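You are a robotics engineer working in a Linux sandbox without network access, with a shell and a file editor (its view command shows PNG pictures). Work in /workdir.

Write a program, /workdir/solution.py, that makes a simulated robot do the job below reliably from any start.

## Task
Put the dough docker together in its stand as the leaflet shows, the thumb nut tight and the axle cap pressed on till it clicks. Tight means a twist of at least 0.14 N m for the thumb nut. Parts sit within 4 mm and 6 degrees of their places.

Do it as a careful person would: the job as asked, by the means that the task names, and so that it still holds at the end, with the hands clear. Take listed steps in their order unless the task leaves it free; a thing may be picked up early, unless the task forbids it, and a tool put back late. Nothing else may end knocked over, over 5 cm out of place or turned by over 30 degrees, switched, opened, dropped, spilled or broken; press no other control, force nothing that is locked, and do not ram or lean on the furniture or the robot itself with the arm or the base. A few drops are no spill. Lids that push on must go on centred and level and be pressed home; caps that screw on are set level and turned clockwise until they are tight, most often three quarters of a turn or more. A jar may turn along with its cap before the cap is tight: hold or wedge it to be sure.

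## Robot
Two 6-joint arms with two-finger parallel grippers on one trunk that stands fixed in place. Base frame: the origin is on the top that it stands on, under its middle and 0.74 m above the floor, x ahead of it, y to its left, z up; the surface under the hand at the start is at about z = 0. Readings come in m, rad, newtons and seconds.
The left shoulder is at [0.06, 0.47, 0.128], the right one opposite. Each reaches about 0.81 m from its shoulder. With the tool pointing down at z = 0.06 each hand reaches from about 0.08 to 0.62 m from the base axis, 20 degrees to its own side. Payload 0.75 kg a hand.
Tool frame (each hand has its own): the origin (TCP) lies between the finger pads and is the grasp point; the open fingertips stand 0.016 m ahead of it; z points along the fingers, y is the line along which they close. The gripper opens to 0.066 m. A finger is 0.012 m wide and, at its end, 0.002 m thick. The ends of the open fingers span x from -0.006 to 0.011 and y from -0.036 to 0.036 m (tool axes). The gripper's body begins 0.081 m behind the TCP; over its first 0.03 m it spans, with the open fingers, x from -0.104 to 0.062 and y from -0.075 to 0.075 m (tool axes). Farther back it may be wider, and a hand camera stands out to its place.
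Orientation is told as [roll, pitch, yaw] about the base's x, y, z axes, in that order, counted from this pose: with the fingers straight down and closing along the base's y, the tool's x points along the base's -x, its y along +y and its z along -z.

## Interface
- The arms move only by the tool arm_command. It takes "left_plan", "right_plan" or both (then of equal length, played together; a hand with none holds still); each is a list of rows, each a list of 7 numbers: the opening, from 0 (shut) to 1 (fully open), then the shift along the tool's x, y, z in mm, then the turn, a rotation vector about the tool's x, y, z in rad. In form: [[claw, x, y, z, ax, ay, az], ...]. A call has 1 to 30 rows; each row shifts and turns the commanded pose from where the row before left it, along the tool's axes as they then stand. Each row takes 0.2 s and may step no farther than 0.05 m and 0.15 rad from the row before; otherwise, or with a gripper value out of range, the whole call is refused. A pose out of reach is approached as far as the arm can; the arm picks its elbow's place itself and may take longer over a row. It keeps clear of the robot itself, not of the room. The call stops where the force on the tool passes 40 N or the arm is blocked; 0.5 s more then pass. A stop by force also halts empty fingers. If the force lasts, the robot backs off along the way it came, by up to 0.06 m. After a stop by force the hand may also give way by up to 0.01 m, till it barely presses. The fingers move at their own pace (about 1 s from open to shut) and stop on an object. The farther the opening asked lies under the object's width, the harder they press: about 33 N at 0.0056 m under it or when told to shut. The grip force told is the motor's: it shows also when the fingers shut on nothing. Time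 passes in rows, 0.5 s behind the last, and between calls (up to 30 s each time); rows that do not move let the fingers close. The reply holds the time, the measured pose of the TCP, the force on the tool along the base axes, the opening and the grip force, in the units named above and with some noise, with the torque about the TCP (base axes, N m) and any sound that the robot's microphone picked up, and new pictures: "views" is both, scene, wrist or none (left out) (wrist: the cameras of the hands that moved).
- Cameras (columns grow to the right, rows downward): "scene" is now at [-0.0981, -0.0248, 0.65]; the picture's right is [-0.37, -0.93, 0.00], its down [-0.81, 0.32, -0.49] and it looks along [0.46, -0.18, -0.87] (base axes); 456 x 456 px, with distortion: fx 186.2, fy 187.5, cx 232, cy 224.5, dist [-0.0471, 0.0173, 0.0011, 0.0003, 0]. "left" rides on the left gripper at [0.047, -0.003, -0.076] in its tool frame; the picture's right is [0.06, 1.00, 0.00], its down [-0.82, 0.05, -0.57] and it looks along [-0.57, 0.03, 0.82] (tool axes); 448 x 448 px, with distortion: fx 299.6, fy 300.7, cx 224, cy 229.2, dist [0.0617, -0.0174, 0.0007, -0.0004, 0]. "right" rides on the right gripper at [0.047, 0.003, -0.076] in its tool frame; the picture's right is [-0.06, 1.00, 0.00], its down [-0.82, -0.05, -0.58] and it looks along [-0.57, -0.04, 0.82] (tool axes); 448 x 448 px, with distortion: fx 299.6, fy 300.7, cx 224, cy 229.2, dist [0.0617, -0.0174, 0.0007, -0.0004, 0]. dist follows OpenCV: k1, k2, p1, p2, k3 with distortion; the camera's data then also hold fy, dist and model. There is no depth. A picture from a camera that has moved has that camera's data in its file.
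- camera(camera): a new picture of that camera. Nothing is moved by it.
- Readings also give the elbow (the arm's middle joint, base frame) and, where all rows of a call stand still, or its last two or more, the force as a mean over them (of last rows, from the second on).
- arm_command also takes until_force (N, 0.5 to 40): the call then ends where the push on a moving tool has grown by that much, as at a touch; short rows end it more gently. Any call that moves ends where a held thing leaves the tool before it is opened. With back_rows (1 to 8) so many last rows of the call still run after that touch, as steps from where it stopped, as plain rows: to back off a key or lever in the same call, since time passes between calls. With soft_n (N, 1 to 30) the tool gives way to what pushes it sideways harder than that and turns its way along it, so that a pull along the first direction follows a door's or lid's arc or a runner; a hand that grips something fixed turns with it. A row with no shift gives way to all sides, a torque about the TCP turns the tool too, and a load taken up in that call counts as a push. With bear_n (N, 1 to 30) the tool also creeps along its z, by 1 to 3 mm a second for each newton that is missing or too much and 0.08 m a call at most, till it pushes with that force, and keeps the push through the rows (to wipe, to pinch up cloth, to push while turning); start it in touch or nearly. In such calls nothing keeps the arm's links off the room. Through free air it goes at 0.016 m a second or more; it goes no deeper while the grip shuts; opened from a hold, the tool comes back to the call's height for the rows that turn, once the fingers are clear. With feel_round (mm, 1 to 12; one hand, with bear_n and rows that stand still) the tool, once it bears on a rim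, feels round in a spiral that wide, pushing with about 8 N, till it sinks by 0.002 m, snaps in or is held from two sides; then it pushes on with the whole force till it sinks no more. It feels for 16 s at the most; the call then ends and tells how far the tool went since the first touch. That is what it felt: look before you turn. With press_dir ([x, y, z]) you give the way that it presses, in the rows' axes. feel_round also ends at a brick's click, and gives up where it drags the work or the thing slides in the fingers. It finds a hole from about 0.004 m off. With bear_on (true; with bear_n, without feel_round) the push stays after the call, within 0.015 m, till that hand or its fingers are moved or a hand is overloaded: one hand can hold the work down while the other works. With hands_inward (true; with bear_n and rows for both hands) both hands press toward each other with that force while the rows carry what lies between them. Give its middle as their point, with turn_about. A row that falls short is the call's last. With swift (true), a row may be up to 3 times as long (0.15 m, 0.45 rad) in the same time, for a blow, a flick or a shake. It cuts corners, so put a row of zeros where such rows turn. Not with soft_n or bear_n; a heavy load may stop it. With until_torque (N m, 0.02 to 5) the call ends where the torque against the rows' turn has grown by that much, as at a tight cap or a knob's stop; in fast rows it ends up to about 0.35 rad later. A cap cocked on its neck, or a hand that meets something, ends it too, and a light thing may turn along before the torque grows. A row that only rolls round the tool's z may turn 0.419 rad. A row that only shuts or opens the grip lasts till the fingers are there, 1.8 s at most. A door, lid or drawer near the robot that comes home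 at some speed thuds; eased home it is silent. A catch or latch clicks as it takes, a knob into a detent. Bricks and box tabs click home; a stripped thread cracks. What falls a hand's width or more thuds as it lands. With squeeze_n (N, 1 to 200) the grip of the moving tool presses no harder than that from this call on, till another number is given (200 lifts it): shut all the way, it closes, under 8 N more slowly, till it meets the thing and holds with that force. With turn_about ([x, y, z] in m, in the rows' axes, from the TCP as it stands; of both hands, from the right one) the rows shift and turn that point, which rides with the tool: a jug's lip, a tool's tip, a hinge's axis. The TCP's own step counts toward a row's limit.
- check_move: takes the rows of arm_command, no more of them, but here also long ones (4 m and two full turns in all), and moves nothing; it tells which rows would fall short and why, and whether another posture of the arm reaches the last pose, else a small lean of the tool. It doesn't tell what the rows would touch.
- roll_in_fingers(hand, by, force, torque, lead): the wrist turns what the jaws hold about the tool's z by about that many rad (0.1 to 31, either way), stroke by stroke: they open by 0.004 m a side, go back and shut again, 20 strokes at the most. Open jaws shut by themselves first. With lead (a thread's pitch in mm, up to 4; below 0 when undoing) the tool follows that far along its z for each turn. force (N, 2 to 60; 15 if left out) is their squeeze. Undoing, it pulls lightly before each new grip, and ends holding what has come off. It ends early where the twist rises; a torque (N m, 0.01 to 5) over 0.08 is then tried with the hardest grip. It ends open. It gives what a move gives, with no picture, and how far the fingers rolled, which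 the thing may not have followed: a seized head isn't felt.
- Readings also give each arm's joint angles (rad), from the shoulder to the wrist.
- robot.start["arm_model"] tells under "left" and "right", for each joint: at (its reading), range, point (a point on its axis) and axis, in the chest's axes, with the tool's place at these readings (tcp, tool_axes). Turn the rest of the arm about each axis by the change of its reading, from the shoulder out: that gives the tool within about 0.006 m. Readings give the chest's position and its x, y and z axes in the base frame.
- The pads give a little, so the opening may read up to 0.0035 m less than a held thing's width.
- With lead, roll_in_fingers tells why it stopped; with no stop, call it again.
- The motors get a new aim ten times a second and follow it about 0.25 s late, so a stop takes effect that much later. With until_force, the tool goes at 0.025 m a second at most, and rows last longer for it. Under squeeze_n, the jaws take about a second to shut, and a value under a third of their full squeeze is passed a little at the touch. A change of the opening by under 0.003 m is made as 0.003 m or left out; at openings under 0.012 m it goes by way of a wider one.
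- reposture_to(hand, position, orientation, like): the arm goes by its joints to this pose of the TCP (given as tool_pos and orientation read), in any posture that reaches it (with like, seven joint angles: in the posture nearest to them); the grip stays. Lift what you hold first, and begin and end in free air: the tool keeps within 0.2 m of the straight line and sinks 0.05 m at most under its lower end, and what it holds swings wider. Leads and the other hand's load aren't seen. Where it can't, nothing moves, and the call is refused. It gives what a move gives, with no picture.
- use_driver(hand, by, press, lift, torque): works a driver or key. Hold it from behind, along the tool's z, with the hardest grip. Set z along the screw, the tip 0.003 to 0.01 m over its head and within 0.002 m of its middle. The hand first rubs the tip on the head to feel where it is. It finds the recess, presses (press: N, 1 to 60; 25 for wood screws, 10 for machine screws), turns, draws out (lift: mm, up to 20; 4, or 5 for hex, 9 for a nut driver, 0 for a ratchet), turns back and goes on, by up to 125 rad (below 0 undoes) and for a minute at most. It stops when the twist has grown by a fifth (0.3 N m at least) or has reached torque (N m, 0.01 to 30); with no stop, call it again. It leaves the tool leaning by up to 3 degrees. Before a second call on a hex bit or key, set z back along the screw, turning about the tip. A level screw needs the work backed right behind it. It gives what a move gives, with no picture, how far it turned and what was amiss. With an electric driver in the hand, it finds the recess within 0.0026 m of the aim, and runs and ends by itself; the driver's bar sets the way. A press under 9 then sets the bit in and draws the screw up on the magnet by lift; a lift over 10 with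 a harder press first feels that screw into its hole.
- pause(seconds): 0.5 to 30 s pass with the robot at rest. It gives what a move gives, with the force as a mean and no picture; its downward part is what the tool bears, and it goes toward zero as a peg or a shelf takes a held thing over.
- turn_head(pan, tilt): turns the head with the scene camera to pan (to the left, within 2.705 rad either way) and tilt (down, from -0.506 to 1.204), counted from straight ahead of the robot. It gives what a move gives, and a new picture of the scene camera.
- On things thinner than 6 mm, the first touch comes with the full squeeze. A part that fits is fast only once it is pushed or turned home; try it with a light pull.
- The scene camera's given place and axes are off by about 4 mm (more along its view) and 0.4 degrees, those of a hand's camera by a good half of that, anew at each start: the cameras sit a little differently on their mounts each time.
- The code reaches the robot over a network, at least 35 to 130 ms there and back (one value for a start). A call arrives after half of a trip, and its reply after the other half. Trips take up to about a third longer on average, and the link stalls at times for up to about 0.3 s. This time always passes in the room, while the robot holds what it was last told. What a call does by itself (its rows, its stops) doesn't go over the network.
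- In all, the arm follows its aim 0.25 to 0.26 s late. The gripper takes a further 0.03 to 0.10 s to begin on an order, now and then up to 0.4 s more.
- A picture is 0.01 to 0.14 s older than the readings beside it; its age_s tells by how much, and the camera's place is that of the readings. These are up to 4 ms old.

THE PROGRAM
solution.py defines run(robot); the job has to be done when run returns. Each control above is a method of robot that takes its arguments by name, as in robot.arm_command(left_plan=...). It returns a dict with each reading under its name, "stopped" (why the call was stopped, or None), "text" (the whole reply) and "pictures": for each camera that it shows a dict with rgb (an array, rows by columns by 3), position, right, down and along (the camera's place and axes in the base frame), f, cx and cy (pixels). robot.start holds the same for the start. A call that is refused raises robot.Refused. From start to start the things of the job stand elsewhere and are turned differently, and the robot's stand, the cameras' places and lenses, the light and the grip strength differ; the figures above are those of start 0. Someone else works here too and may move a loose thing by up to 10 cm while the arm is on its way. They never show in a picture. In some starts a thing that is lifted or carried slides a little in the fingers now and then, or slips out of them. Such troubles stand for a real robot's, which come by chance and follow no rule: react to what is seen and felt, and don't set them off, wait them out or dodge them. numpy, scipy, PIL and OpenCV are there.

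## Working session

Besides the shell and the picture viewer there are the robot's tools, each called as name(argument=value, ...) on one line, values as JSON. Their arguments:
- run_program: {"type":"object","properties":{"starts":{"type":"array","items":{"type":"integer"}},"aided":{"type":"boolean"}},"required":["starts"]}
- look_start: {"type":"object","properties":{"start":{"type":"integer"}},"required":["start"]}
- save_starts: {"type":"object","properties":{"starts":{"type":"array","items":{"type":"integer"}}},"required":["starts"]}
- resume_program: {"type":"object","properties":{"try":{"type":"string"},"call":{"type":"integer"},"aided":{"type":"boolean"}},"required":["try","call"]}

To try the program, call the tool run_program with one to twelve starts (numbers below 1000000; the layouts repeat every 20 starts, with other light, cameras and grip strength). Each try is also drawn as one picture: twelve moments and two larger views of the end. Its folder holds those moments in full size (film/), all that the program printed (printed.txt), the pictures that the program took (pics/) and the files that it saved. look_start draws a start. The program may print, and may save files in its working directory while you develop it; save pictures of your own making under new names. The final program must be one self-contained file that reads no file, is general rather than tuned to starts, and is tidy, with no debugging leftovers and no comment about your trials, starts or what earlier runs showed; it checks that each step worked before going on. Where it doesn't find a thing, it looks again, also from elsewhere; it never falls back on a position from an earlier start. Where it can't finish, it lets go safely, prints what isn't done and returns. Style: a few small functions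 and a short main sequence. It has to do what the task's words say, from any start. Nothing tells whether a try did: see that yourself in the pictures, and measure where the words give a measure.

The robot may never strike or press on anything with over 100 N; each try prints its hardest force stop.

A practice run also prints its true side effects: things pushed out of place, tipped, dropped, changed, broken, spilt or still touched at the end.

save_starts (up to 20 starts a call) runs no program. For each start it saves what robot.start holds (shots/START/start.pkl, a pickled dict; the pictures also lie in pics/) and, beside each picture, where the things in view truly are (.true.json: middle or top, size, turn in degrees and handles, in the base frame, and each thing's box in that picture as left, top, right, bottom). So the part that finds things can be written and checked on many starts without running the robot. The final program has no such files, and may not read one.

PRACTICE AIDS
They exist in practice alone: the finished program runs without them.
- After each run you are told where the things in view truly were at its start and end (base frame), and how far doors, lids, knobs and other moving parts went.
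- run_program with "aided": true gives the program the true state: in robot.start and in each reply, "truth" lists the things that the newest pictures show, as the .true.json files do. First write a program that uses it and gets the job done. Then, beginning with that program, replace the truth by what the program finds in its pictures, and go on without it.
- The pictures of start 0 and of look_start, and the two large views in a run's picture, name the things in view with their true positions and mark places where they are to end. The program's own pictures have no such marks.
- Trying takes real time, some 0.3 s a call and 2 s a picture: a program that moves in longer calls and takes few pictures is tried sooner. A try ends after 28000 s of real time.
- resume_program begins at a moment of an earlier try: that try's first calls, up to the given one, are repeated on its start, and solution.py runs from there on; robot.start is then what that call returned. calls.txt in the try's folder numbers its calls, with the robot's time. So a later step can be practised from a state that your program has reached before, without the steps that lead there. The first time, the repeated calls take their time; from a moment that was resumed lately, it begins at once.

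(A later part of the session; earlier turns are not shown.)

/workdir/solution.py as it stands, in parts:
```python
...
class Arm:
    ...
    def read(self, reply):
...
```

```bash
cd /workdir && cat > dev/final.sh <<'E'
#!/bin/bash
cd /workdir; cat src/*.py | grep -v '# dbg$' | python3 -c "
import re,sys
sys.stdout.write(re.sub(r'\n{4,}','\n\n\n',sys.stdin.read()))" > solution.py; python3 dev/names.py solution.py; wc -l solution.py
E
dev/final.sh; cp solution.py final_v2.py; sed -n 1,290p solution.py
```

```text
unused local points in oblong_in
unused local labels in oblong_in
unused local middle in frame_in
unused local errors in misfit
unused local share in routes
unused local chance in routes
unused local centre in measure_load
unused local shadow in stations
unused local tip in over_axle
unused {'run'}
1854 solution.py
"""Puts the dough docker together in its stand.

The hand cameras first survey the board; these pictures also calibrate both arms. Every part is
then found by fitting its outline to the pictures, measured again in the fingers, brought to its
place and checked there. Lengths are in metres, angles in radians.
"""
from copy import copy
from itertools import product

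import cv2
import numpy as np
from scipy.optimize import least_squares, lsq_linear
from scipy.spatial.transform import Rotation

X, Y, Z = np.eye(3)
BOARD_TOP = 0.012


class Failed(Exception):
    """A step did not work."""


# ---------------------------------------------------------------- geometry

def unit(v):
    return v / (np.linalg.norm(v, axis=-1, keepdims=True) + 1e-12)


def norm(v):
    return np.linalg.norm(v, axis=-1)


def turn(v):
    """The rotation matrix of a rotation vector."""
    return cv2.Rodrigues(np.asarray(v, float))[0]


def turn_of(R):
    """The rotation vector of a rotation matrix."""
    return Rotation.from_matrix(R).as_rotvec()


def swing(a, b):
    """The least rotation that takes direction a to direction b."""
    axis = np.cross(a, b)
    return turn(unit(axis) * np.arctan2(norm(axis), a @ b))


def ramp(value, low, high):
    return np.clip((value - low) / (high - low), 0, 1)


def wrap(angle, period=2 * np.pi):
    return (angle + period / 2) % period - period / 2


def heading(v):
    return np.arctan2(v[1], v[0])


def between(a, b, n):
    return np.asarray(a) + np.linspace(0, 1, n)[:, None] * (np.asarray(b) - a)


def grid(reach, step, first=X, second=Y):
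    t = np.arange(-reach, reach + step / 2, step)
    return (t[:, None, None] * first + t[None, :, None] * second).reshape(-1, len(first))


class Pose:
    """A place p with axes R; pose @ other chains poses, pose @ points moves points."""

    def __init__(self, p=(0, 0, 0), R=np.eye(3)):
        self.p, self.R = np.array(p, float), np.array(R, float)

    def __matmul__(self, other):
        if isinstance(other, Pose):
            return Pose(self.p + self.R @ other.p, self.R @ other.R)
        return self.p + np.asarray(other) @ self.R.T

    def __add__(self, shift):
        return Pose(self.p + shift, self.R)

    def inverse(self):
        return Pose(-self.R.T @ self.p, self.R.T)

    def nudged(self, change):
        """Shifted and turned along its own axes by six numbers."""
        return self @ Pose(change[:3], turn(change[3:6]))

    def toward(self, other, share):
        return Pose(self.p + share * (other.p - self.p), self.R @ turn(share * turn_of(self.R.T @ other.R)))


def turned_about(point, rotation, pose):
    return Pose(point, turn(rotation)) @ (pose + -point)


# ---------------------------------------------------------------- arms

UPPER_ARM, FOREARM, HAND = np.array([0.05955, 0, 0.3]), 0.3, 0.1997
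JOINT_LOW = np.array([-2.95, -1.75, 0.28, -2.95, -1.75, -2.95])
JOINT_HIGH = np.array([2.95, 1.2, 2.7, 2.95, 2.1, 2.95])
JOINT_STEP = np.array([0.07, 0.07, 0.09, 0.11, 0.11, 0.13])
RUN_UP = np.array([0.008, 0.006, 0.008, 0.014, 0.014, 0.014])
STIFFNESS = np.array([45, 265, 230, 12, 37, 12])
RESTING = 0.3  # the share of the shoulder's friction that bears down when the arm is told to stay where it is
FULL_GAP = 0.066


class Arm:
    """One arm. Joint angles are as read; poses are true ones, corrected by the calibration."""

    def __init__(self, robot, name):
        self.robot, self.name = robot, name
        self.side = 1 if name == 'left' else -1
        self.shoulder = np.array([0.06, 0.47 * self.side, 0.128])
        self.error = np.zeros(15)  # joint offsets, shift of the base, shift and turn of the tool
        self.gains = np.ones(3)  # what evens out the cast and the exposure of its camera
        self.claw, self.opened = 1.0, FULL_GAP  # the opening asked, and the gap from which the fingers last shut
        self.load = None  # what is held: its kind and its pose in the tool's axes
        self.leans = []  # the leans of the tool with which it can put the next part on
        self.way = np.zeros(6)  # the way that each joint last went
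        self.clicks = 0  # how many were heard during its moves
        self.read(robot.start)
        camera = self.told.inverse() @ camera_pose(robot.start['pictures'][name])
        self.mount = Pose([0.047, -0.003 * self.side, -0.0755], camera.R)  # the camera in the tool's axes

    def read(self, reply):
        self.reply = reply
        self.gap = reply[self.name + '_finger_gap']
        R = Rotation.from_euler('xyz', reply[self.name + '_orientation']).as_matrix() * [-1, 1, -1]
        self.told = Pose(reply[self.name + '_tool_pos'], R)
        rough = np.delete(reply[self.name + '_joint angles'], 2) * np.where([1, 0, 0, 1, 0, 1], -self.side, 1)
        fine = self.inverse(self.told, rough)
        self.q = rough if fine is None else fine
        return reply

    def links(self, q):
        """The tool's pose, and each joint's place and axis."""
        R, p, places, axes = np.eye(3), self.shoulder, [], []
        for angle, axis, link in zip(q, (Z, Y, Y, Z, Y, Z), (0 * Z, UPPER_ARM, FOREARM * Z, 0 * Z, 0 * Z, HAND * Z)):
            R = R @ turn(angle * axis)
            places.append(p)
            axes.append(R @ axis)
            p = p + R @ link
        return Pose(p, R), np.array(places), np.array(axes)

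    def inverse(self, pose, like=None):
        wrist, upper = pose.p - HAND * pose.R[:, 2] - self.shoulder, norm(UPPER_ARM)
        cos = (wrist @ wrist - upper ** 2 - FOREARM ** 2) / (2 * upper * FOREARM)
        if abs(cos) > 1:
            return None
        bend, knee = np.arccos(cos), np.arctan2(UPPER_ARM[0], UPPER_ARM[2])
        lean = np.arctan2(norm(wrist[:2]), wrist[2]) - np.arctan2(FOREARM * np.sin(bend), upper + FOREARM * cos)
        M = turn(-(lean + bend) * Y) @ turn(-heading(wrist) * Z) @ pose.R
        q = np.array([heading(wrist), lean - knee, bend + knee,
                      heading(M[:, 2]), np.arccos(np.clip(M[2, 2], -1, 1)), np.arctan2(M[2, 1], -M[2, 0])])
        flipped = np.r_[q[:3], wrap(q[3] + np.pi), -q[4], wrap(q[5] + np.pi)]
        return q if like is None else min(q, flipped, key=lambda option: norm(option - like))

    def pose(self, q=None, error=None):
        q, error = self.q if q is None else q, self.error if error is None else error
        return self.links(q + error[:6])[0].nudged(error[9:]) + error[6:9]

    def joints(self, pose, like=None):
        """The joint angles for a pose, or None where the arm cannot take it."""
        q = self.inverse((pose + -self.error[6:9]) @ Pose().nudged(self.error[9:]).inverse(), like)
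        if q is None:
            return None
        q = q - self.error[:6]
        return q if np.all((q > JOINT_LOW) & (q < JOINT_HIGH)) else None

    def downward(self, place, lean=0.0, spin=0.0, sway=0.0):
        """Axes of a tool that points down at a place, leans away from the shoulder and is spun."""
        return turn(heading(place - self.shoulder) * Z) @ turn((np.pi - lean) * Y) @ turn(sway * X) @ turn(spin * Z)

    def command(self, q, way):
        """The pose to ask for, so that weight and friction leave the joints at q."""
        reach = norm((self.links(q)[1][3] - self.shoulder)[:2])
        sag = np.array([0, 0.048 * reach, 0.005, 0, 0, 0])
        friction = np.array([0.0025, 0.004 + 0.033 * reach, 0.007, 0.0025, 0.0043, 0.0037])
        return self.links(q - sag + way * friction)[0]

    def send(self, rows, **options):
        for start in range(0, len(rows), 30):
            plan = [[self.claw] + [float(v) for v in row] for row in rows[start:start + 30]]
            reply = self.read(self.robot.arm_command(**{self.name + '_plan': plan}, **options))
            self.clicks += any(sound in str(reply.get('heard')) for sound in ('snap', 'click'))
            if reply['stopped']:
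                self.way, lost = RESTING * np.eye(6)[1], 'left the tool' in reply['stopped']
                self.load = None if lost else self.load
                if lost or not options:
                    raise Failed(reply['stopped'].split(';')[0])
                break
        return reply

    def follow(self, path, way=None, rest=1, **options):
        """Goes through a list of joint angles and comes to rest."""
        rows, last, at = [], self.q, self.command(self.q, self.way)
        for q, ahead in zip([self.q] + path, path[:1] + path):
            moves = np.abs(ahead - last) > 1e-3
            self.way, last = np.where(moves, np.sign(ahead - last), self.way) if way is None else way, np.where(moves, q, last)
            goal = self.command(q, self.way)
            angle = turn_of(at.R.T @ goal.R)
            count = int(max(norm(goal.p - at.p) / 0.049, norm(angle) / 0.149)) + 1
            rows += [np.r_[(goal.p - at.p) @ at.R @ turn(angle * i / count) * 1000, angle] / count for i in range(count)]
            at = goal
        return self.send(rows + [np.zeros(6)] * rest, **options)

    def rest(self):
        return np.array([-0.33 * self.side, -0.48, 1.96, 0, 1.66, 0])

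    def arc(self, start, end, pace=1.0):
        """Joint angles on the direct way between two postures."""
        return list(between(start, end, int(np.abs((end - start) / JOINT_STEP / pace).max()) + 2)[1:])

    def chain(self, q, poses, step=0.02):
        """Joint angles on straight ways from a posture through some poses, or None if it cannot be done."""
        start, path = self.pose(q), [q]
        for goal in poses:
            count = int(max(norm(goal.p - start.p) / step, norm(turn_of(start.R.T @ goal.R)) / 0.1)) + 1
            for i in range(count):
                path.append(self.joints(start.toward(goal, (i + 1) / count), path[-1]))
                if path[-1] is None or np.abs(path[-1] - path[-2]).max() > 0.5:
                    return None
            start = goal
        return path[1:]

    def line(self, goal, step=0.02):
        path = self.chain(self.q, [goal], step)
        if path is None:
            raise Failed(f'the {self.name} arm cannot reach that far')
        return path

    def move(self, goal, step=0.02, **options):
        return self.follow(self.line(goal, step), **options)

    def creep(self, goal, point, way):
        """A fine move of a point of the tool to where the goal has it, in which no joint turns back."""
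        end = self.joints(goal, self.q)
        if end is None:
            raise Failed(f'the {self.name} arm cannot reach that far')
        _, places, axes = self.links(end)
        effect = np.hstack([np.cross(axes, goal @ point - places), axes]).T / np.array([[3e-4, 3e-4, 1e-3, 0.01, 0.01, 0.02]]).T
        step = way * lsq_linear(effect * way, effect @ (end - self.q), (0, np.inf)).x
        return self.follow(list(between(self.q, self.q + step, int(norm(step) / 0.02) + 2)[1:]), way, 2)

    def ease(self, goal, point, onward):
        """Comes to a pose with each joint taking up its play on the way that it will have to go on."""
        path = self.chain(self.q, [goal + -onward, goal], 1)
        if path is None:
            raise Failed(f'the {self.name} arm cannot reach that far')
        way = np.where(path[-1] < path[-2], -1, 1)
        run_up = path[-1] - path[-2] + way * RUN_UP
        self.move(self.pose(path[-1] - 1.4 * run_up), 0.012)
        for share in (0.8, 0.4, 0.15, 0):
            self.creep(self.pose(path[-1] - share * run_up), point, way)

    def press(self, point, force):
        """Bends the joints so that a point of the tool presses with a force, and lets off again."""
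        _, places, axes = self.links(self.q)
        aim = self.q + np.cross(axes, self.pose() @ point - places) @ force / STIFFNESS
        if not self.follow(list(between(self.q, aim, 14)[1:]), rest=3, until_force=40)['stopped']:
            reached, self.q = self.q, aim
            self.follow(list(between(aim, reached, 6)[1:]), np.zeros(6))

    def slacken(self):
        """Takes the strain out of the big joints, so that the hand rests lightly on what it holds and cannot creep up."""
        self.follow([self.q], np.r_[0, RESTING, 0, self.way[3:]])

    def grip(self, gap, **options):
        self.claw, self.opened = float(np.clip(gap / FULL_GAP, 0, 1)), gap or self.opened
        return self.send([np.zeros(6)] * 2, **options)

    def release(self):
        self.load = None
        self.grip(max(self.opened, self.gap + 0.012))

    def look(self):
        return View(self.send([np.zeros(6)], views='wrist')['pictures'][self.name], self)


# ---------------------------------------------------------------- pictures

FINGER = np.array([[-18.9, 4.7, -30], [-1.5, -0.2, 16.5], [8.4, 0.1, 17.4], [14.4, 15.8, -15]]) / 1000


def camera_pose(picture):
    axes = np.array([picture['right'], picture['down'], picture['along']]).T
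```

```bash
cd /workdir && sed -n 492,1000p solution.py
```

```text
PIN_REACH, PEG_SEAT = 0.0285, 0.020


def likeness(kind, colours):
    """How much these colours look like a kind of thing, from 0 to 1."""
    r, g, b = np.moveaxis(colours, -1, 0)
    total = r + g + b + 15
    red, yellow, blue = (r - g) / total, (g - b) / total, (b - r) / total
    if kind == 'board':
        return ramp(blue, 0.08, 0.16)
    if kind == 'disc':
        return ramp(red, 0.07, 0.14) * ramp(yellow, 0.05, 0.11)
    if kind == 'nut':
        return ramp(red, 0.2, 0.14) * ramp(yellow, 0.06, 0.12)
    if kind == 'cap':
        return ramp(red, 0.15, 0.28) * ramp(yellow, 0.12, 0.07)
    return ramp(np.abs(blue), 0.18, 0.1) * (ramp(total, 350, 250) if kind == 'spacer' else ramp(total, 250, 480))


def from_above(view, height, middle, reach, step=0.002):
    """The points of a level square, their colours in a picture and which of them it shows."""
    points = grid(reach, step) + [*middle[:2], height]
    points = points.reshape(-1, round(len(points) ** 0.5), 3)
    return points, view.colour(points), view.shows(points)


def spots(view, kind, height, middle, reach):
    """Places where a patch of this kind's colour and size stands out, the clearest first."""
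    points, colours, shown = from_above(view, height, middle, reach + 0.04)
    like, distance = likeness(kind, colours) * shown, norm(grid(0.04, 0.002)).reshape(41, 41)
    outer = (PIN_REACH if kind == 'wheel' else RADIUS[kind]) + 0.003

    def mean(low, high):
        kernel = np.float32((distance >= low) & (distance <= high))
        part = cv2.filter2D(np.float32(shown), -1, kernel / kernel.sum())
        return cv2.filter2D(like, -1, kernel / kernel.sum()) / np.maximum(part, 0.6)

    score = mean(0 if kind == 'cap' else HOLE + 0.001, RADIUS[kind]) - mean(outer, outer + 0.007)
    peaks = (score > 0.35) & (score == cv2.dilate(score, np.ones((13, 13)))) & shown
    peaks &= np.abs(points - middle)[..., :2].max(-1) < reach
    return points[peaks][np.argsort(-score[peaks])]


def ring(kind):
    """The shape of a ring, with the origin in the middle of its top."""
    tint = ANY if kind == 'spacer' else -X
    return lambda eye: np.vstack([rim(RADIUS[kind], 0, 40, tint), rim(HOLE, 0, 20, [0.8, 0.4, 0])])


def pins(eye):
    """The outline of a wheel's pins and of the rim between them; one pin lies along its x."""
    middle, out = -HEIGHT['wheel'] / 2 * Z, rim(1, 0, 10, span=(-0.1 * np.pi, 1.9 * np.pi))[:, :3]
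    side = unit(np.cross(out, eye - middle))
    end = middle + PIN_REACH * out + 0.0015 * np.cross(side, out) * np.sign(PIN_REACH - out @ eye)[:, None]
    rows = [rim(RADIUS['wheel'], -0.0006, 10, DARKER)]
    for way in (1, -1):
        rows += [outline(middle + length * out + way * width * side, unit(way * out - 0.15 * side), DARKER)
                 for length, width in ((0.0215, 0.0029), (0.027, 0.0021))]
        rows.append(outline(end + 0.0006 * way * side, -side, DARKER))
    return np.vstack(rows)


def close_ring(kind):
    """The shape of a ring from near by: its rim, the bevel of its hole and what bounds the view through it."""
    outer = rim(RADIUS[kind] + 0.0001, 0, 40) if kind == 'disc' else rim(RADIUS[kind] - 0.0004, 0, 36, DARKER)

    def shape(eye):
        bore = rim(HOLE, -0.0006, 24)
        bore[bore[:, :2] @ eye[:2] < HOLE ** 2, 2] = 0.0006 - HEIGHT[kind]
        return np.vstack([pins(eye) if kind == 'wheel' else outer, rim(0.0052, 0, 20, -DARKER), bore])
    return shape


def close_nut(eye):
    """The shape of the nut from near by, with the bevels of its rim and its hole."""
    def facing(radius, height, count, half, away=0):
        return rim(radius, height, count, ANY, heading(eye) + away + np.array([-half, half]))

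    through = 0.8 * np.arccos(min(1.4 * norm(eye[:2]) / abs(eye[2]), 0.9))
    return np.vstack([rim(0.0149, -0.0006, 40), facing(0.0141, 0, 16, 1.2), facing(0.0051, 0, 12, 1.85, np.pi),
                      facing(0.0043, -0.0006, 8, through), facing(0.0043, -0.0127, 8, through, np.pi)])


def body_of(kind):
    radius, height = RADIUS[kind], HEIGHT[kind]
    profile = ((0.005, 0), (radius, -0.0036), (radius, 0.0005 - height)) if kind == 'cap' else ((radius, 0), (radius, -height))
    return np.vstack([rim(r, z, 36)[:, :3] for r, z in profile])


def close_cap(eye):
    """The shape of the cap from near by, with its flat top. It is less green than all that lies behind it."""
    return np.vstack([silhouette(body_of('cap'), eye, 40, [-0.4, 0.9, 0]), rim(0.005, 0, 16)])


def solid(kind):
    """The shape of a part that lies in any way."""
    radius, height, points = RADIUS[kind], HEIGHT[kind], body_of(kind)

    def shape(eye):
        slope = unit(eye + height / 2 * Z)[2]
        if kind == 'cap':
            return np.vstack([silhouette(points, eye, 40, -REDDER)] + [rim(0.0044, -height, 16, DARKER)] * int(slope < -0.25))
        face = [rim(HOLE, -height * (slope < 0), 16), rim(radius, -height * (slope < 0), 24)]
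        return np.vstack([silhouette(points, eye, 40, ANY)] + face * int(abs(slope) > 0.25))
    return shape


def centre_of(kind, pose):
    return pose @ (-HEIGHT[kind] / 2 * Z)


def coloured(views, kind, pose):
    """How much the place of a part has its colour in the best of some pictures, from 0 to 1."""
    points = rim(0.003, -0.008, 16) if kind == 'cap' else rim((RADIUS[kind] + HOLE + 0.002) / 2, 0, 16)
    points = pose @ points[:, :3]
    return max(np.sum(likeness(kind, view.colour(points)) * view.shows(points)) / max(view.shows(points).sum(), 10) for view in views)


def with_pins(views, pose):
    """The pose of a wheel, turned so that its x lies along a pin."""
    angles, total = (np.arange(120) + 0.5) * np.pi / 60, 0
    points = pose @ np.array([rim(radius, -0.005, 120)[:, :3] for radius in (0.022, 0.0235, 0.025)])
    for view in views:
        white, shown = view.colour(points)[..., 0], view.shows(points)
        total += np.sum((white - white.mean()) * shown * np.exp(10j * angles)) / norm(view.camera.p - pose.p) ** 4
    return pose.nudged([0, 0, 0, 0, 0, np.angle(total) / 10])


def patch_centre(views, kind, near):
    """The point near a place at which the patches of a kind's colour in some pictures meet."""
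    size = RADIUS[kind]
    points = np.vstack([grid(0.03, 0.002) + [*near[:2], z] for z in np.arange(0.006, 0.05, 0.003)])
    score = -3 * norm(points - near)
    for view in views:
        across = swing(Z, unit(near - view.camera.p))
        for radius, weight in ((0.6 * size, 1), (1.9 * size, -0.7)):
            circle = rim(radius, 0, 12)[:, :3] @ across.T
            pixels = view.project(points)[:, None] + view.project(near + circle) - view.project(near[None])
            score = score + weight * likeness(kind, view.colour_at(pixels)).mean(1)
    weights = np.exp(8 * (score - score.max()))
    return weights @ points / weights.sum()


def part_in(views, kind, near):
    """The pose of a part that lies near a place, and the share of its outline that is seen (none if the colour is wrong)."""
    centre, shape, to_top = patch_centre(views, kind, near), solid(kind), Pose(HEIGHT[kind] / 2 * Z)
    slants = [(0, 0)] + [(yaw, tilt) for tilt in (0.55, 1.1, 1.57, 2.1, 2.6)[:5 if kind == 'cap' else 3]
                         for yaw in np.arange(8) * np.pi / 4] + [(0, np.pi)] * (kind == 'cap')
    fits = []
    for _ in range(2):
        guesses = [Pose(centre, turn(yaw * Z) @ turn(tilt * Y)) @ to_top for yaw, tilt in slants] + [Pose(centre)]
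        fits += [fit(views, shape, guess, [0.003] * 3 + [0.2, 0.2, 0], (7, 4, 3, 2, 1.5)) for guess in guesses]
        pose, share, count = max(fits, key=lambda result: result[2] + 60 * result[1])
        centre = centre_of(kind, pose)
    if pose.R[2, 2] < 0 and kind != 'cap':
        pose = pose.nudged([0, 0, -HEIGHT[kind], np.pi, 0, 0])
    level = fit(views, shape, Pose(centre_of(kind, pose)) @ to_top, [0.002] * 3 + [0] * 3)
    pose, share, count = level if pose.R[2, 2] > 0.96 and level[1] > share - 0.12 else (pose, share, count)
    return with_pins(views, pose) if kind == 'wheel' else pose, min(share, count / (40 * len(views))) * (coloured(views, kind, pose) > 0.5)


def rings_in(view, kind, height, middle, reach, most=8):
    """The tops of the level rings of a kind that a picture shows."""
    found = []
    for spot in spots(view, kind, height, middle, reach)[:most]:
        pose = search([view], ring(kind), Pose(spot), grid(0.009, 0.0008))
        pose, share, count = fit([view], ring(kind), pose, [0.005] * 3 + [0] * 3, (3, 2, 1.5))
        if share > 0.6 and count > 30 and all(norm(pose.p - other) > 0.015 for other in found):
            found.append(pose.p)
    return found


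# The frame's own z is its axle, from the middle of the bottom bar; the handle points along its -y.
BAR, HANDLE_HEIGHT, HANDLE_START, HANDLE_END, HANDLE_RADIUS = 0.048, 0.078, 0.068, 0.186, 0.012
HANDLE_MIDDLE = np.array([0, -(HANDLE_START + HANDLE_END) / 2, HANDLE_HEIGHT])
WIRE, COLLAR_TOP, TIP = 0.004, 0.018, 0.168
# The stand's origin lies in the middle of its plate's top; its post stands toward its -y.
PLATE, PLATE_TOP = np.array([0.0355, 0.1175, 0]), 0.024
SEAT = Pose([0, 0.075, WIRE])
REDDER = np.array([0.7, -0.35, -0.35])


def stack_top(kinds):
    return COLLAR_TOP + sum(HEIGHT[kind] for kind in kinds)


def on_handle(distance):
    return np.array([0, -distance, HANDLE_HEIGHT])


def handle(eye):
    rows = [rod(on_handle(HANDLE_START + 0.01), on_handle(HANDLE_END - 0.01), HANDLE_RADIUS - 0.0002, eye, 16, -REDDER)]
    for distance, way, radius in ((HANDLE_START, Y, 0.0085), (HANDLE_END, -Y, 0.009)):
        end = Pose(on_handle(distance), swing(Z, way))
        seen_from = end.inverse() @ eye
        outer = heading(seen_from) + np.pi * (seen_from[2] > 0)
        arc = rim(radius, 0, 8, -REDDER, (outer - 1.1, outer + 1.1))
        rows.append(outline(end @ arc[:, :3], arc[:, 3:6] @ end.R.T * np.sign(seen_from[2]), -REDDER))
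    return np.vstack(rows)


def frame_shape(eye, tint=(-0.7, 0, 0.7)):
    wires = ((0.025 * Z, (TIP - 0.005) * Z, 20), (-0.01 * Y, (0.006 - BAR) * Y, 6),
             (0.006 * Z - BAR * Y, on_handle(BAR) - 0.006 * Z, 10))
    return np.vstack([handle(eye)] + [rod(a, b, WIRE - 0.0003, eye, count, tint) for a, b, count in wires])


def upright_frame(eye):
    return frame_shape(eye, ANY)


def tip_shape(eye):
    """The end of the axle: a flat with a bevel round it."""
    away = heading(-eye)
    return np.vstack([rim(0.0032, 0, 24), rim(WIRE, -0.0008, 10, ANY, (away - 1.4, away + 1.4)), rod(-0.003 * Z, -0.02 * Z, WIRE, eye, 6)])


def on_top(kind):
    """The shape of the uppermost part on the axle."""
    return solid(kind) if kind == 'cap' else lambda eye: rim(RADIUS[kind] - 0.0002, 0, 40)


def tip_in(views, seat, tops, bare=True):
    """The tip of a seated frame's axle, and how clear it is.

    A bare tip is a plain flat with an edge all round. The kinds and heights of parts that may be uppermost help to find it.
    """
    leans = (np.arange(-44, 45)[:, None, None] * X + np.arange(-13, 14)[:, None] * Y).reshape(-1, 3) @ seat.R.T * 0.00045
    rims = [on_edges(views, on_top(kind), seat @ Pose(height * Z), leans * height / TIP) for kind, height in tops]
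    rims, guess = np.max(rims + [np.zeros(len(leans))], 0), seat @ (TIP * Z)
    if not bare:
        return guess + leans[np.argmax(rims)], rims.max()
    shifts = np.vstack([leans + z * Z for z in np.linspace(-0.003, 0.003, 7)])
    score, inside = 0, np.vstack([rim(0.0008, 0, 4), rim(0.0019, 0, 8)])[:, :3]
    for view in views:
        rows = tip_shape(view.camera.p - guess)
        points, moves = guess + rows[:, :3], (view.project(guess + shifts) - view.project(guess))[:, None]
        power = view.contrast(view.project(points) + moves, view.normals(points, rows[:, 3:6]), rows[:, 6:])
        slope = np.hypot(*(norm(view.sample(image, view.project(guess + inside) + moves)) for image in (view.across, view.down)))
        score = score + (np.tanh(power / 14).mean(1) - np.tanh(slope / 14).mean(1)) / len(views)
    support = np.tile(cv2.dilate(rims.reshape(89, 27), np.ones((9, 9))).ravel(), 7)
    best = np.argmax(score + 0.6 * support)
    pose = fit(views, tip_shape, Pose(guess + shifts[best]), [0.0005, 0.0005, 0.0007, 0, 0, 0], (1.5, 1, 1))[0]
    return pose.p, score[best] + 0.6 * (support[best] - np.median(rims))


def stand_shape(eye):
    corners = PLATE * [[1, -1, 0], [1, 1, 0], [-1, 1, 0], [-1, -1, 0]]
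    rows = [edge(0.95 * a + 0.05 * b, 0.05 * a + 0.95 * b, 16, -X) for a, b in zip(corners, corners[1:])]
    for side in (1, -1):
        x, y = 0.0104 * side, 0.0508 + 0.0347 * side
        wall, stop = 0.0138 * ((eye[0] - x) * side < 0), 0.0074 * ((eye[1] - y) * side < 0)
        rows.append(edge([x, 0.0508 - 0.029 * side, wall], [x, 0.0508 + 0.029 * side, wall], 10, -DARKER))
        rows.append(edge([0.004 * side, y, stop], [-0.004 * side, y, stop], 6, -DARKER))
    post = np.array([[x, y, 0] for x in (0.0186, -0.0186) for y in (-0.1025, -0.0895)])
    angles = wrap(np.array([heading(corner - eye) for corner in post]) - heading(post.mean(0) - eye))
    rows += [edge(corner + 0.01 * Z, corner + 0.085 * Z, 12) for corner in post[[np.argmin(angles), np.argmax(angles)]]]
    return np.vstack(rows)


def oblong_in(view, kind, height, middle, reach, size):
    """A level pose, its y along the length, for the patch of a kind's colour that is nearest a size."""
    points, colours, shown = from_above(view, height, middle, reach)
    mask = cv2.morphologyEx(np.uint8(likeness(kind, colours) * shown > 0.5), cv2.MORPH_OPEN, np.ones((5, 5)))
    count, labels = cv2.connectedComponents(mask)
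    boxes = [cv2.minAreaRect(np.float32(points[labels == i][:, :2])) for i in range(1, count)]
    boxes = [box for box in boxes if np.all(np.abs(np.sort(box[1]) - size) < 0.012 + 0.1 * np.array(size))]
    if not boxes:
        return None
    centre, sides, angle = min(boxes, key=lambda box: norm(np.sort(box[1]) - size))
    return Pose([*centre, height], turn(np.radians(angle + 90 * (sides[0] > sides[1])) * Z))


def best_fit(views, shape, guesses, doubt, reach=0.008):
    """The guess that fits best once it is refined, and the share of its outline that is seen."""
    fits = [fit(views, shape, search(views, shape, guess, grid(reach, 0.002)), doubt, (6, 4, 3, 2, 1.5)) for guess in guesses]
    pose, share, count = max(fits, key=lambda result: result[1] * min(result[2], 60), default=(None, 0, 0))
    return pose, share * (count > 40)


def stand_in(views, board):
    guesses = [oblong_in(view, 'wheel', PLATE_TOP, board.p, 0.32, (0.072, 0.22)) for view in views]
    guesses = [guess.nudged([0, 0, 0, 0, 0, way]) for guess in guesses if guess for way in (0, np.pi)]
    pose, share = best_fit(views, stand_shape, guesses[:6], [0.004, 0.004, 0.0005, 0, 0, 0.04], 0.016)
    return pose if share > 0.55 else None


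def frame_in(views, board):
    """The frame as it lies on the board, flat or propped up on something."""
    middle = Pose(-HANDLE_MIDDLE)
    guesses = [oblong_in(view, 'cap', BOARD_TOP + HANDLE_RADIUS, board.p, 0.32, (0.024, 0.118)) for view in views]
    guesses = [guess.nudged([0, 0, 0, 0, 0, way]).nudged([0, 0, 0, 0, face, 0]) @ middle
               for guess in guesses if guess for way in (0, np.pi) for face in (np.pi / 2, -np.pi / 2)]
    pose, share = best_fit(views, frame_shape, guesses[:8], [0.0002, 0.004, 0.004, 0.04, 0.002, 0.002])
    if share < 0.6 and guesses:
        fits = [refit(views, upright_frame, guess, [0.006, 0.005, 0.005, 0.05, 0.2, 0.08], (9, 6, 4, 3, 2, 1.5)) for guess in guesses[:4]]
        pose, share, _ = max(fits + [(pose, share + 0.15, 0)], key=lambda result: result[1])
        share -= 0.15
    return pose if share > 0.45 else None


# ---------------------------------------------------------------- calibration

ERROR_SIZE = np.r_[0.015, 0.01, 0.01, 0.05, 0.05, 0.05, 0.006, 0.004, 0.002, [0.001] * 3, [0.004] * 3]


def find_camera(arm, view):
    """Finds how the camera sits on the gripper, from the outline of the open fingers."""
    def fingers(eye):
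        rows = []
        for side in (1, -1):
            corners = finger_corners(view.gap, side)[::-side]
            rows += [edge(0.9 * a + 0.1 * b, 0.1 * a + 0.9 * b, 12 if norm(a - b) < 0.02 else 32, -DARKER)
                     for a, b in zip(corners, corners[1:])]
        return np.vstack(rows)

    bare = View(view.picture)
    bare.camera = arm.mount
    shifts = np.vstack([grid(0.008, 0.0007) + z * Z for z in np.arange(-0.006, 0.007, 0.002)])
    pose, share, _ = fit([bare], fingers, search([bare], fingers, Pose(), shifts), [0.003] * 3 + [0.004] * 3, (5, 3, 2, 1.5))
    if share > 0.6:
        arm.mount = pose.inverse() @ arm.mount
    return share > 0.6


class Survey:
    """The rings on their pegs serve as marks from which the errors of both arms are worked out."""

    def __init__(self, arms):
        self.arms, self.kinds, self.marks, self.sights = arms, [], np.zeros((0, 3)), []

    def match(self, kind, place, within):
        gaps = np.where(np.array(self.kinds, str) == kind, norm((self.marks - place)[:, :2]), 1)
        return int(np.argmin(gaps)) if np.any(gaps < within) else None

    def add(self, view, board):
        seen = []
        for kind in ('wheel', 'disc', 'spacer'):
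            top, eye = PEG_SEAT + HEIGHT[kind], view.camera.p
            for place in rings_in(view, kind, top, board.p, 0.34):
                place = eye + (place - eye) * (top - eye[2]) / (place[2] - eye[2])
                if norm(place - eye) < 0.42 and on_board(board, place, 0.02):
                    seen.append((kind, place))
        shifts = [0 * Z] + [mark - place for _, place in seen for mark in self.marks if norm(mark - place) < 0.045]
        shift = max(shifts, key=lambda s: sum(self.match(k, p + s, 0.015) is not None for k, p in seen) - 20 * norm(s))
        marks = []
        for kind, place in seen:
            if self.match(kind, place + shift, 0.025) is None:
                self.kinds.append(kind)
                self.marks = np.vstack([self.marks, place + shift])
            marks.append(self.match(kind, place + shift, 0.025))
        if seen:
            self.sights.append((view, marks, view.project(np.array([place for _, place in seen]))))
            self.adjust()

    def adjust(self, rounds=5):
        tops, cameras = PEG_SEAT + np.array([HEIGHT[kind] for kind in self.kinds]), {}

        def camera(view, error):
            key = id(view), error.tobytes()
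            if key not in cameras:
                cameras[key] = view.arm.pose(view.q, error * ERROR_SIZE) @ view.arm.mount
            return cameras[key]

        def misfit(x):
            errors, marks = dict(zip(self.arms, x[:30].reshape(2, 15))), x[30:].reshape(-1, 3) / 100
            off = [view.project(marks[which], camera(view, errors[view.arm])) - pixels for view, which, pixels in self.sights]
            off = np.r_[np.concatenate(off).ravel() / 0.3, (marks[:, 2] - tops) / 0.0003]
            return np.r_[x[:30], off / (1 + (off / 3) ** 2) ** 0.25]

        start = np.concatenate([arm.error / ERROR_SIZE for arm in self.arms] + [self.marks.ravel() * 100])
        result = least_squares(misfit, start, max_nfev=rounds)
        self.marks, self.spread = result.x[30:].reshape(-1, 3) / 100, 0.3 * np.median(np.abs(result.fun[30:]))
        for arm, error in zip(self.arms, result.x[:30].reshape(2, 15)):
            arm.error = error * ERROR_SIZE


BOARD_SIZE = np.array([0.32, 0.62])
BOARD_COLOUR, TABLE_COLOUR = np.array([74, 102, 137]), np.array([132, 133, 130])


def on_board(board, place, margin=0.0):
    return np.all(np.abs(board.inverse() @ place)[..., :2] < BOARD_SIZE / 2 + margin, -1)


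def board_shape(eye):
    corners = np.c_[BOARD_SIZE / 2 * [[1, -1], [1, 1], [-1, 1], [-1, -1], [1, -1]], np.zeros(5)]
    rows = [edge(0.97 * a + 0.03 * b, 0.03 * a + 0.97 * b, 30, (0.7, 0, -0.7)) for a, b in zip(corners, corners[1:])]
    return np.vstack([side - BOARD_TOP * np.eye(9)[2] * (np.cross(side[0, 3:6], Z) @ (eye - side[0, :3]) > 0) for side in rows])


def board_in(view):
    """The blue board in a picture of the scene camera, its x pointing away from the robot."""
    view.gains = balance([view], grid(0.42, 0.01) + 0.3 * X, TABLE_COLOUR)
    points, colours, _ = from_above(view, BOARD_TOP, 0.3 * X, 0.6, 0.003)
    count, labels, stats, _ = cv2.connectedComponentsWithStats(np.uint8(likeness('board', colours) * (colours[..., 2] > 60) > 0.8))
    if count < 2:
        return None
    patch = points[labels == 1 + np.argmax(stats[1:, cv2.CC_STAT_AREA])]
    middle, size, angle = cv2.minAreaRect(np.float32(patch[:, :2]))
    if np.abs(np.sort(size) - BOARD_SIZE).max() > 0.04:
        return None
    return Pose([*middle, BOARD_TOP], turn(wrap(np.radians(angle + 90 * (size[0] > size[1])), np.pi) * Z))


# The leaflet leans back from its foot, which lies along its y through its origin.
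LEAFLET_HALF, LEAFLET_RISE = 0.21 * Y, np.array([0.142, 0, 0.265])


def leaflet_shape(eye):
    corners = [LEAFLET_HALF, -LEAFLET_HALF, LEAFLET_RISE - LEAFLET_HALF, LEAFLET_RISE + LEAFLET_HALF, LEAFLET_HALF]
    return np.vstack([edge(a, b, 24, DARKER) for a, b in zip(corners, corners[1:])])


def leaflet_in(view, board):
    """The leaflet, which stands somewhere behind the board, in a picture of the scene camera."""
    seen = fit([view], board_shape, board, [0.004] * 3 + [0.005, 0.005, 0.02])[0]
    guesses = [seen.nudged([BOARD_SIZE[0] / 2 + 0.05, 0, -0.0055, 0, 0, yaw]) for yaw in np.linspace(-0.06, 0.06, 5)]
    guesses = [search([view], leaflet_shape, guess, grid(1, 0.02, 0.05 * X, 0.2 * Y)) for guess in guesses]
    return board @ seen.inverse() @ best_fit([view], leaflet_shape, guesses, [0.004, 0.004, 0.001, 0.002, 0.002, 0.02], 0.002)[0]

# ---------------------------------------------------------------- keeping clear

BODY = np.array([[[-0.04, -0.075, -0.135], [0.062, 0.075, -0.081]], [[-0.104, -0.035, -0.14], [0, 0.035, -0.081]]])
FINGER_BOXES = np.array([[[-0.005, 0, 0.005], [0.011, 0.005, 0.017]], [[-0.013, 0, -0.015], [0.014, 0.015, 0.005]],
                         [[-0.025, 0, -0.045], [0.02, 0.026, -0.015]], [[-0.035, 0, -0.081], [0.025, 0.04, -0.045]]])
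LOAD = np.array([[[-0.025, -0.03, -0.005], [0.03, 0.03, 0.025]]])


def balls(points, radius):
    points = np.atleast_2d(points)
    return np.c_[points, np.full(len(points), radius)]


def clearance(arm, q, things, gap=FULL_GAP, load=False):
    """The least room between an arm and a set of balls, or between its gripper's body and the board."""
    tool, places = arm.pose(q), arm.links(q)[1]
    finger = FINGER_BOXES + gap / 2 * Y
    boxes = np.vstack([BODY, finger, np.sort(finger * [1, -1, 1], axis=1)] + [LOAD] * load)
    local = (tool.inverse() @ things[:, :3])[:, None]
    room = [(norm(local - np.clip(local, boxes[:, 0], boxes[:, 1])).min(1) - things[:, 3]).min()]
    for a, b in ((places[2], places[3]), (places[3], tool @ (-0.14 * Z))):
        along = np.clip((things[:, :3] - a) @ (b - a) / norm(b - a) ** 2, 0, 1)
        room.append((norm(things[:, :3] - a - along[:, None] * (b - a)) - things[:, 3]).min() - 0.035)
    room.append(tool.p[2] + np.min((boxes if load else BODY) * tool.R[2], axis=1).sum(1).min() - BOARD_TOP)
    return min(room)


def arm_balls(arm):
    tool, places = arm.pose(), arm.links(arm.q)[1]
    return np.vstack([balls(between(places[2], places[3], 10), 0.04), balls(between(places[3], tool @ (-0.05 * Z), 6), 0.04),
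                      balls(tool @ np.array([[-0.07, 0, -0.11], [0.02, 0.04, -0.11], [0.02, -0.04, -0.11]]), 0.045),
                      balls(tool @ between(-arm.gap / 2 * Y, arm.gap / 2 * Y, 3), 0.02)])


def trunk_balls(arms):
    """The head's pole and the feet of the arms."""
    feet = [balls(between(arm.shoulder * [1, 1, 0], arm.shoulder + 0.03 * Z, 6), 0.06) for arm in arms]
    return np.vstack(feet + [balls(between(0 * Z, 0.04 * Z, 3), 0.048), balls(between(0.08 * Z, [-0.08, 0, 0.6], 25), 0.034)])


def in_the_way(things, place, eye):
    """Whether any of some balls stands between a place and an eye."""
    sight, offsets = unit(eye - place), things[:, :3] - place
    return np.any((offsets @ sight > 0.03) & (norm(np.cross(offsets, sight)) < things[:, 3] + 0.008))


def behind_leaflet(leaflet, place):
    x, y, _ = leaflet.inverse() @ place
    return x > 0.004 and abs(y) < LEAFLET_HALF[1] + 0.2 * x


def leaflet_balls(leaflet):
    lines = [(share * LEAFLET_RISE, min(0.07 * share, 0.012)) for share in np.linspace(0, 1, 22) ** 1.3]
    return np.vstack([balls(leaflet @ between(line - LEAFLET_HALF, line + LEAFLET_HALF, 28 if size > 0.01 else 56), size)
                      for line, size in lines])


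def stand_balls(stand):
    post = [between([x, -0.096, 0], [x, -0.096, 0.086], 10) for x in (-0.012, 0, 0.012)]
    plate = [between([x, -0.11, -0.008], [x, 0.11, -0.008], 18) for x in np.linspace(-0.028, 0.028, 5)]
    return balls(stand @ np.vstack(post + plate + [between([0, 0.02, 0.006], [0, 0.08, 0.006], 6)]), 0.009)


def frame_balls(frame):
    corners = [TIP * Z, 0 * Z, -BAR * Y, on_handle(BAR), on_handle(HANDLE_START)]
    wire = np.vstack([between(a, b, 14) for a, b in zip(corners, corners[1:])])
    return np.vstack([balls(frame @ wire, WIRE), balls(frame @ between(on_handle(HANDLE_START + 0.01), on_handle(HANDLE_END - 0.01), 10), HANDLE_RADIUS)])


def part_balls(kind, pose):
    size, height = PIN_REACH if kind == 'wheel' else RADIUS[kind], HEIGHT[kind] / 2
    return balls(pose @ np.vstack([rim(size - height, -height, 10)[:, :3], -height * Z]), height)


# ---------------------------------------------------------------- the work place

ORDER = ['disc'] + ['wheel', 'spacer'] * 4 + ['wheel', 'disc', 'nut', 'cap']
SPARE_PEG = 0.0675 * X  # from a disc's peg
# Survey views: the point looked at on the board (y toward the arm's side), the hand's height, lean, spin and sway.
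SURVEY = [(-0.04, 0.22, 0.21, 0.2, 0.0, 0.0), (-0.04, 0.22, 0.17, 0.0, 1.3, 0.25), (-0.04, 0.22, 0.16, 0.45, 2.6, -0.2),
          (-0.04, 0.22, 0.19, -0.1, -1.3, -0.2), (-0.04, 0.22, 0.16, 0.5, -2.6, 0.2), (0.03, 0.22, 0.16, -0.2, 0.3, 0.0),
          (-0.06, 0.1, 0.22, 0.4, -2.7, 0.0), (-0.05, -0.08, 0.21, 0.3, 0.0, 0.0), (0.04, 0.0, 0.19, 0.25, 1.0, 0.0),
          (-0.07, 0.0, 0.2, 0.4, 2.7, 0.0)]
# Lean, spin and sway of the hand for looking at one point from several sides.
SIDES = [(0.3, 0.0, -0.4), (0.3, 0.0, 0.4), (0.0, 0.0, 0.0), (0.5, 0.0, 0.0), (0.3, 2.6, 0.0), (-0.2, 0.0, 0.35),
         (-0.2, 0.0, -0.35), (0.6, -2.6, 0.3), (0.6, 0.0, 0.5), (-0.4, 0.0, 0.0)]
```

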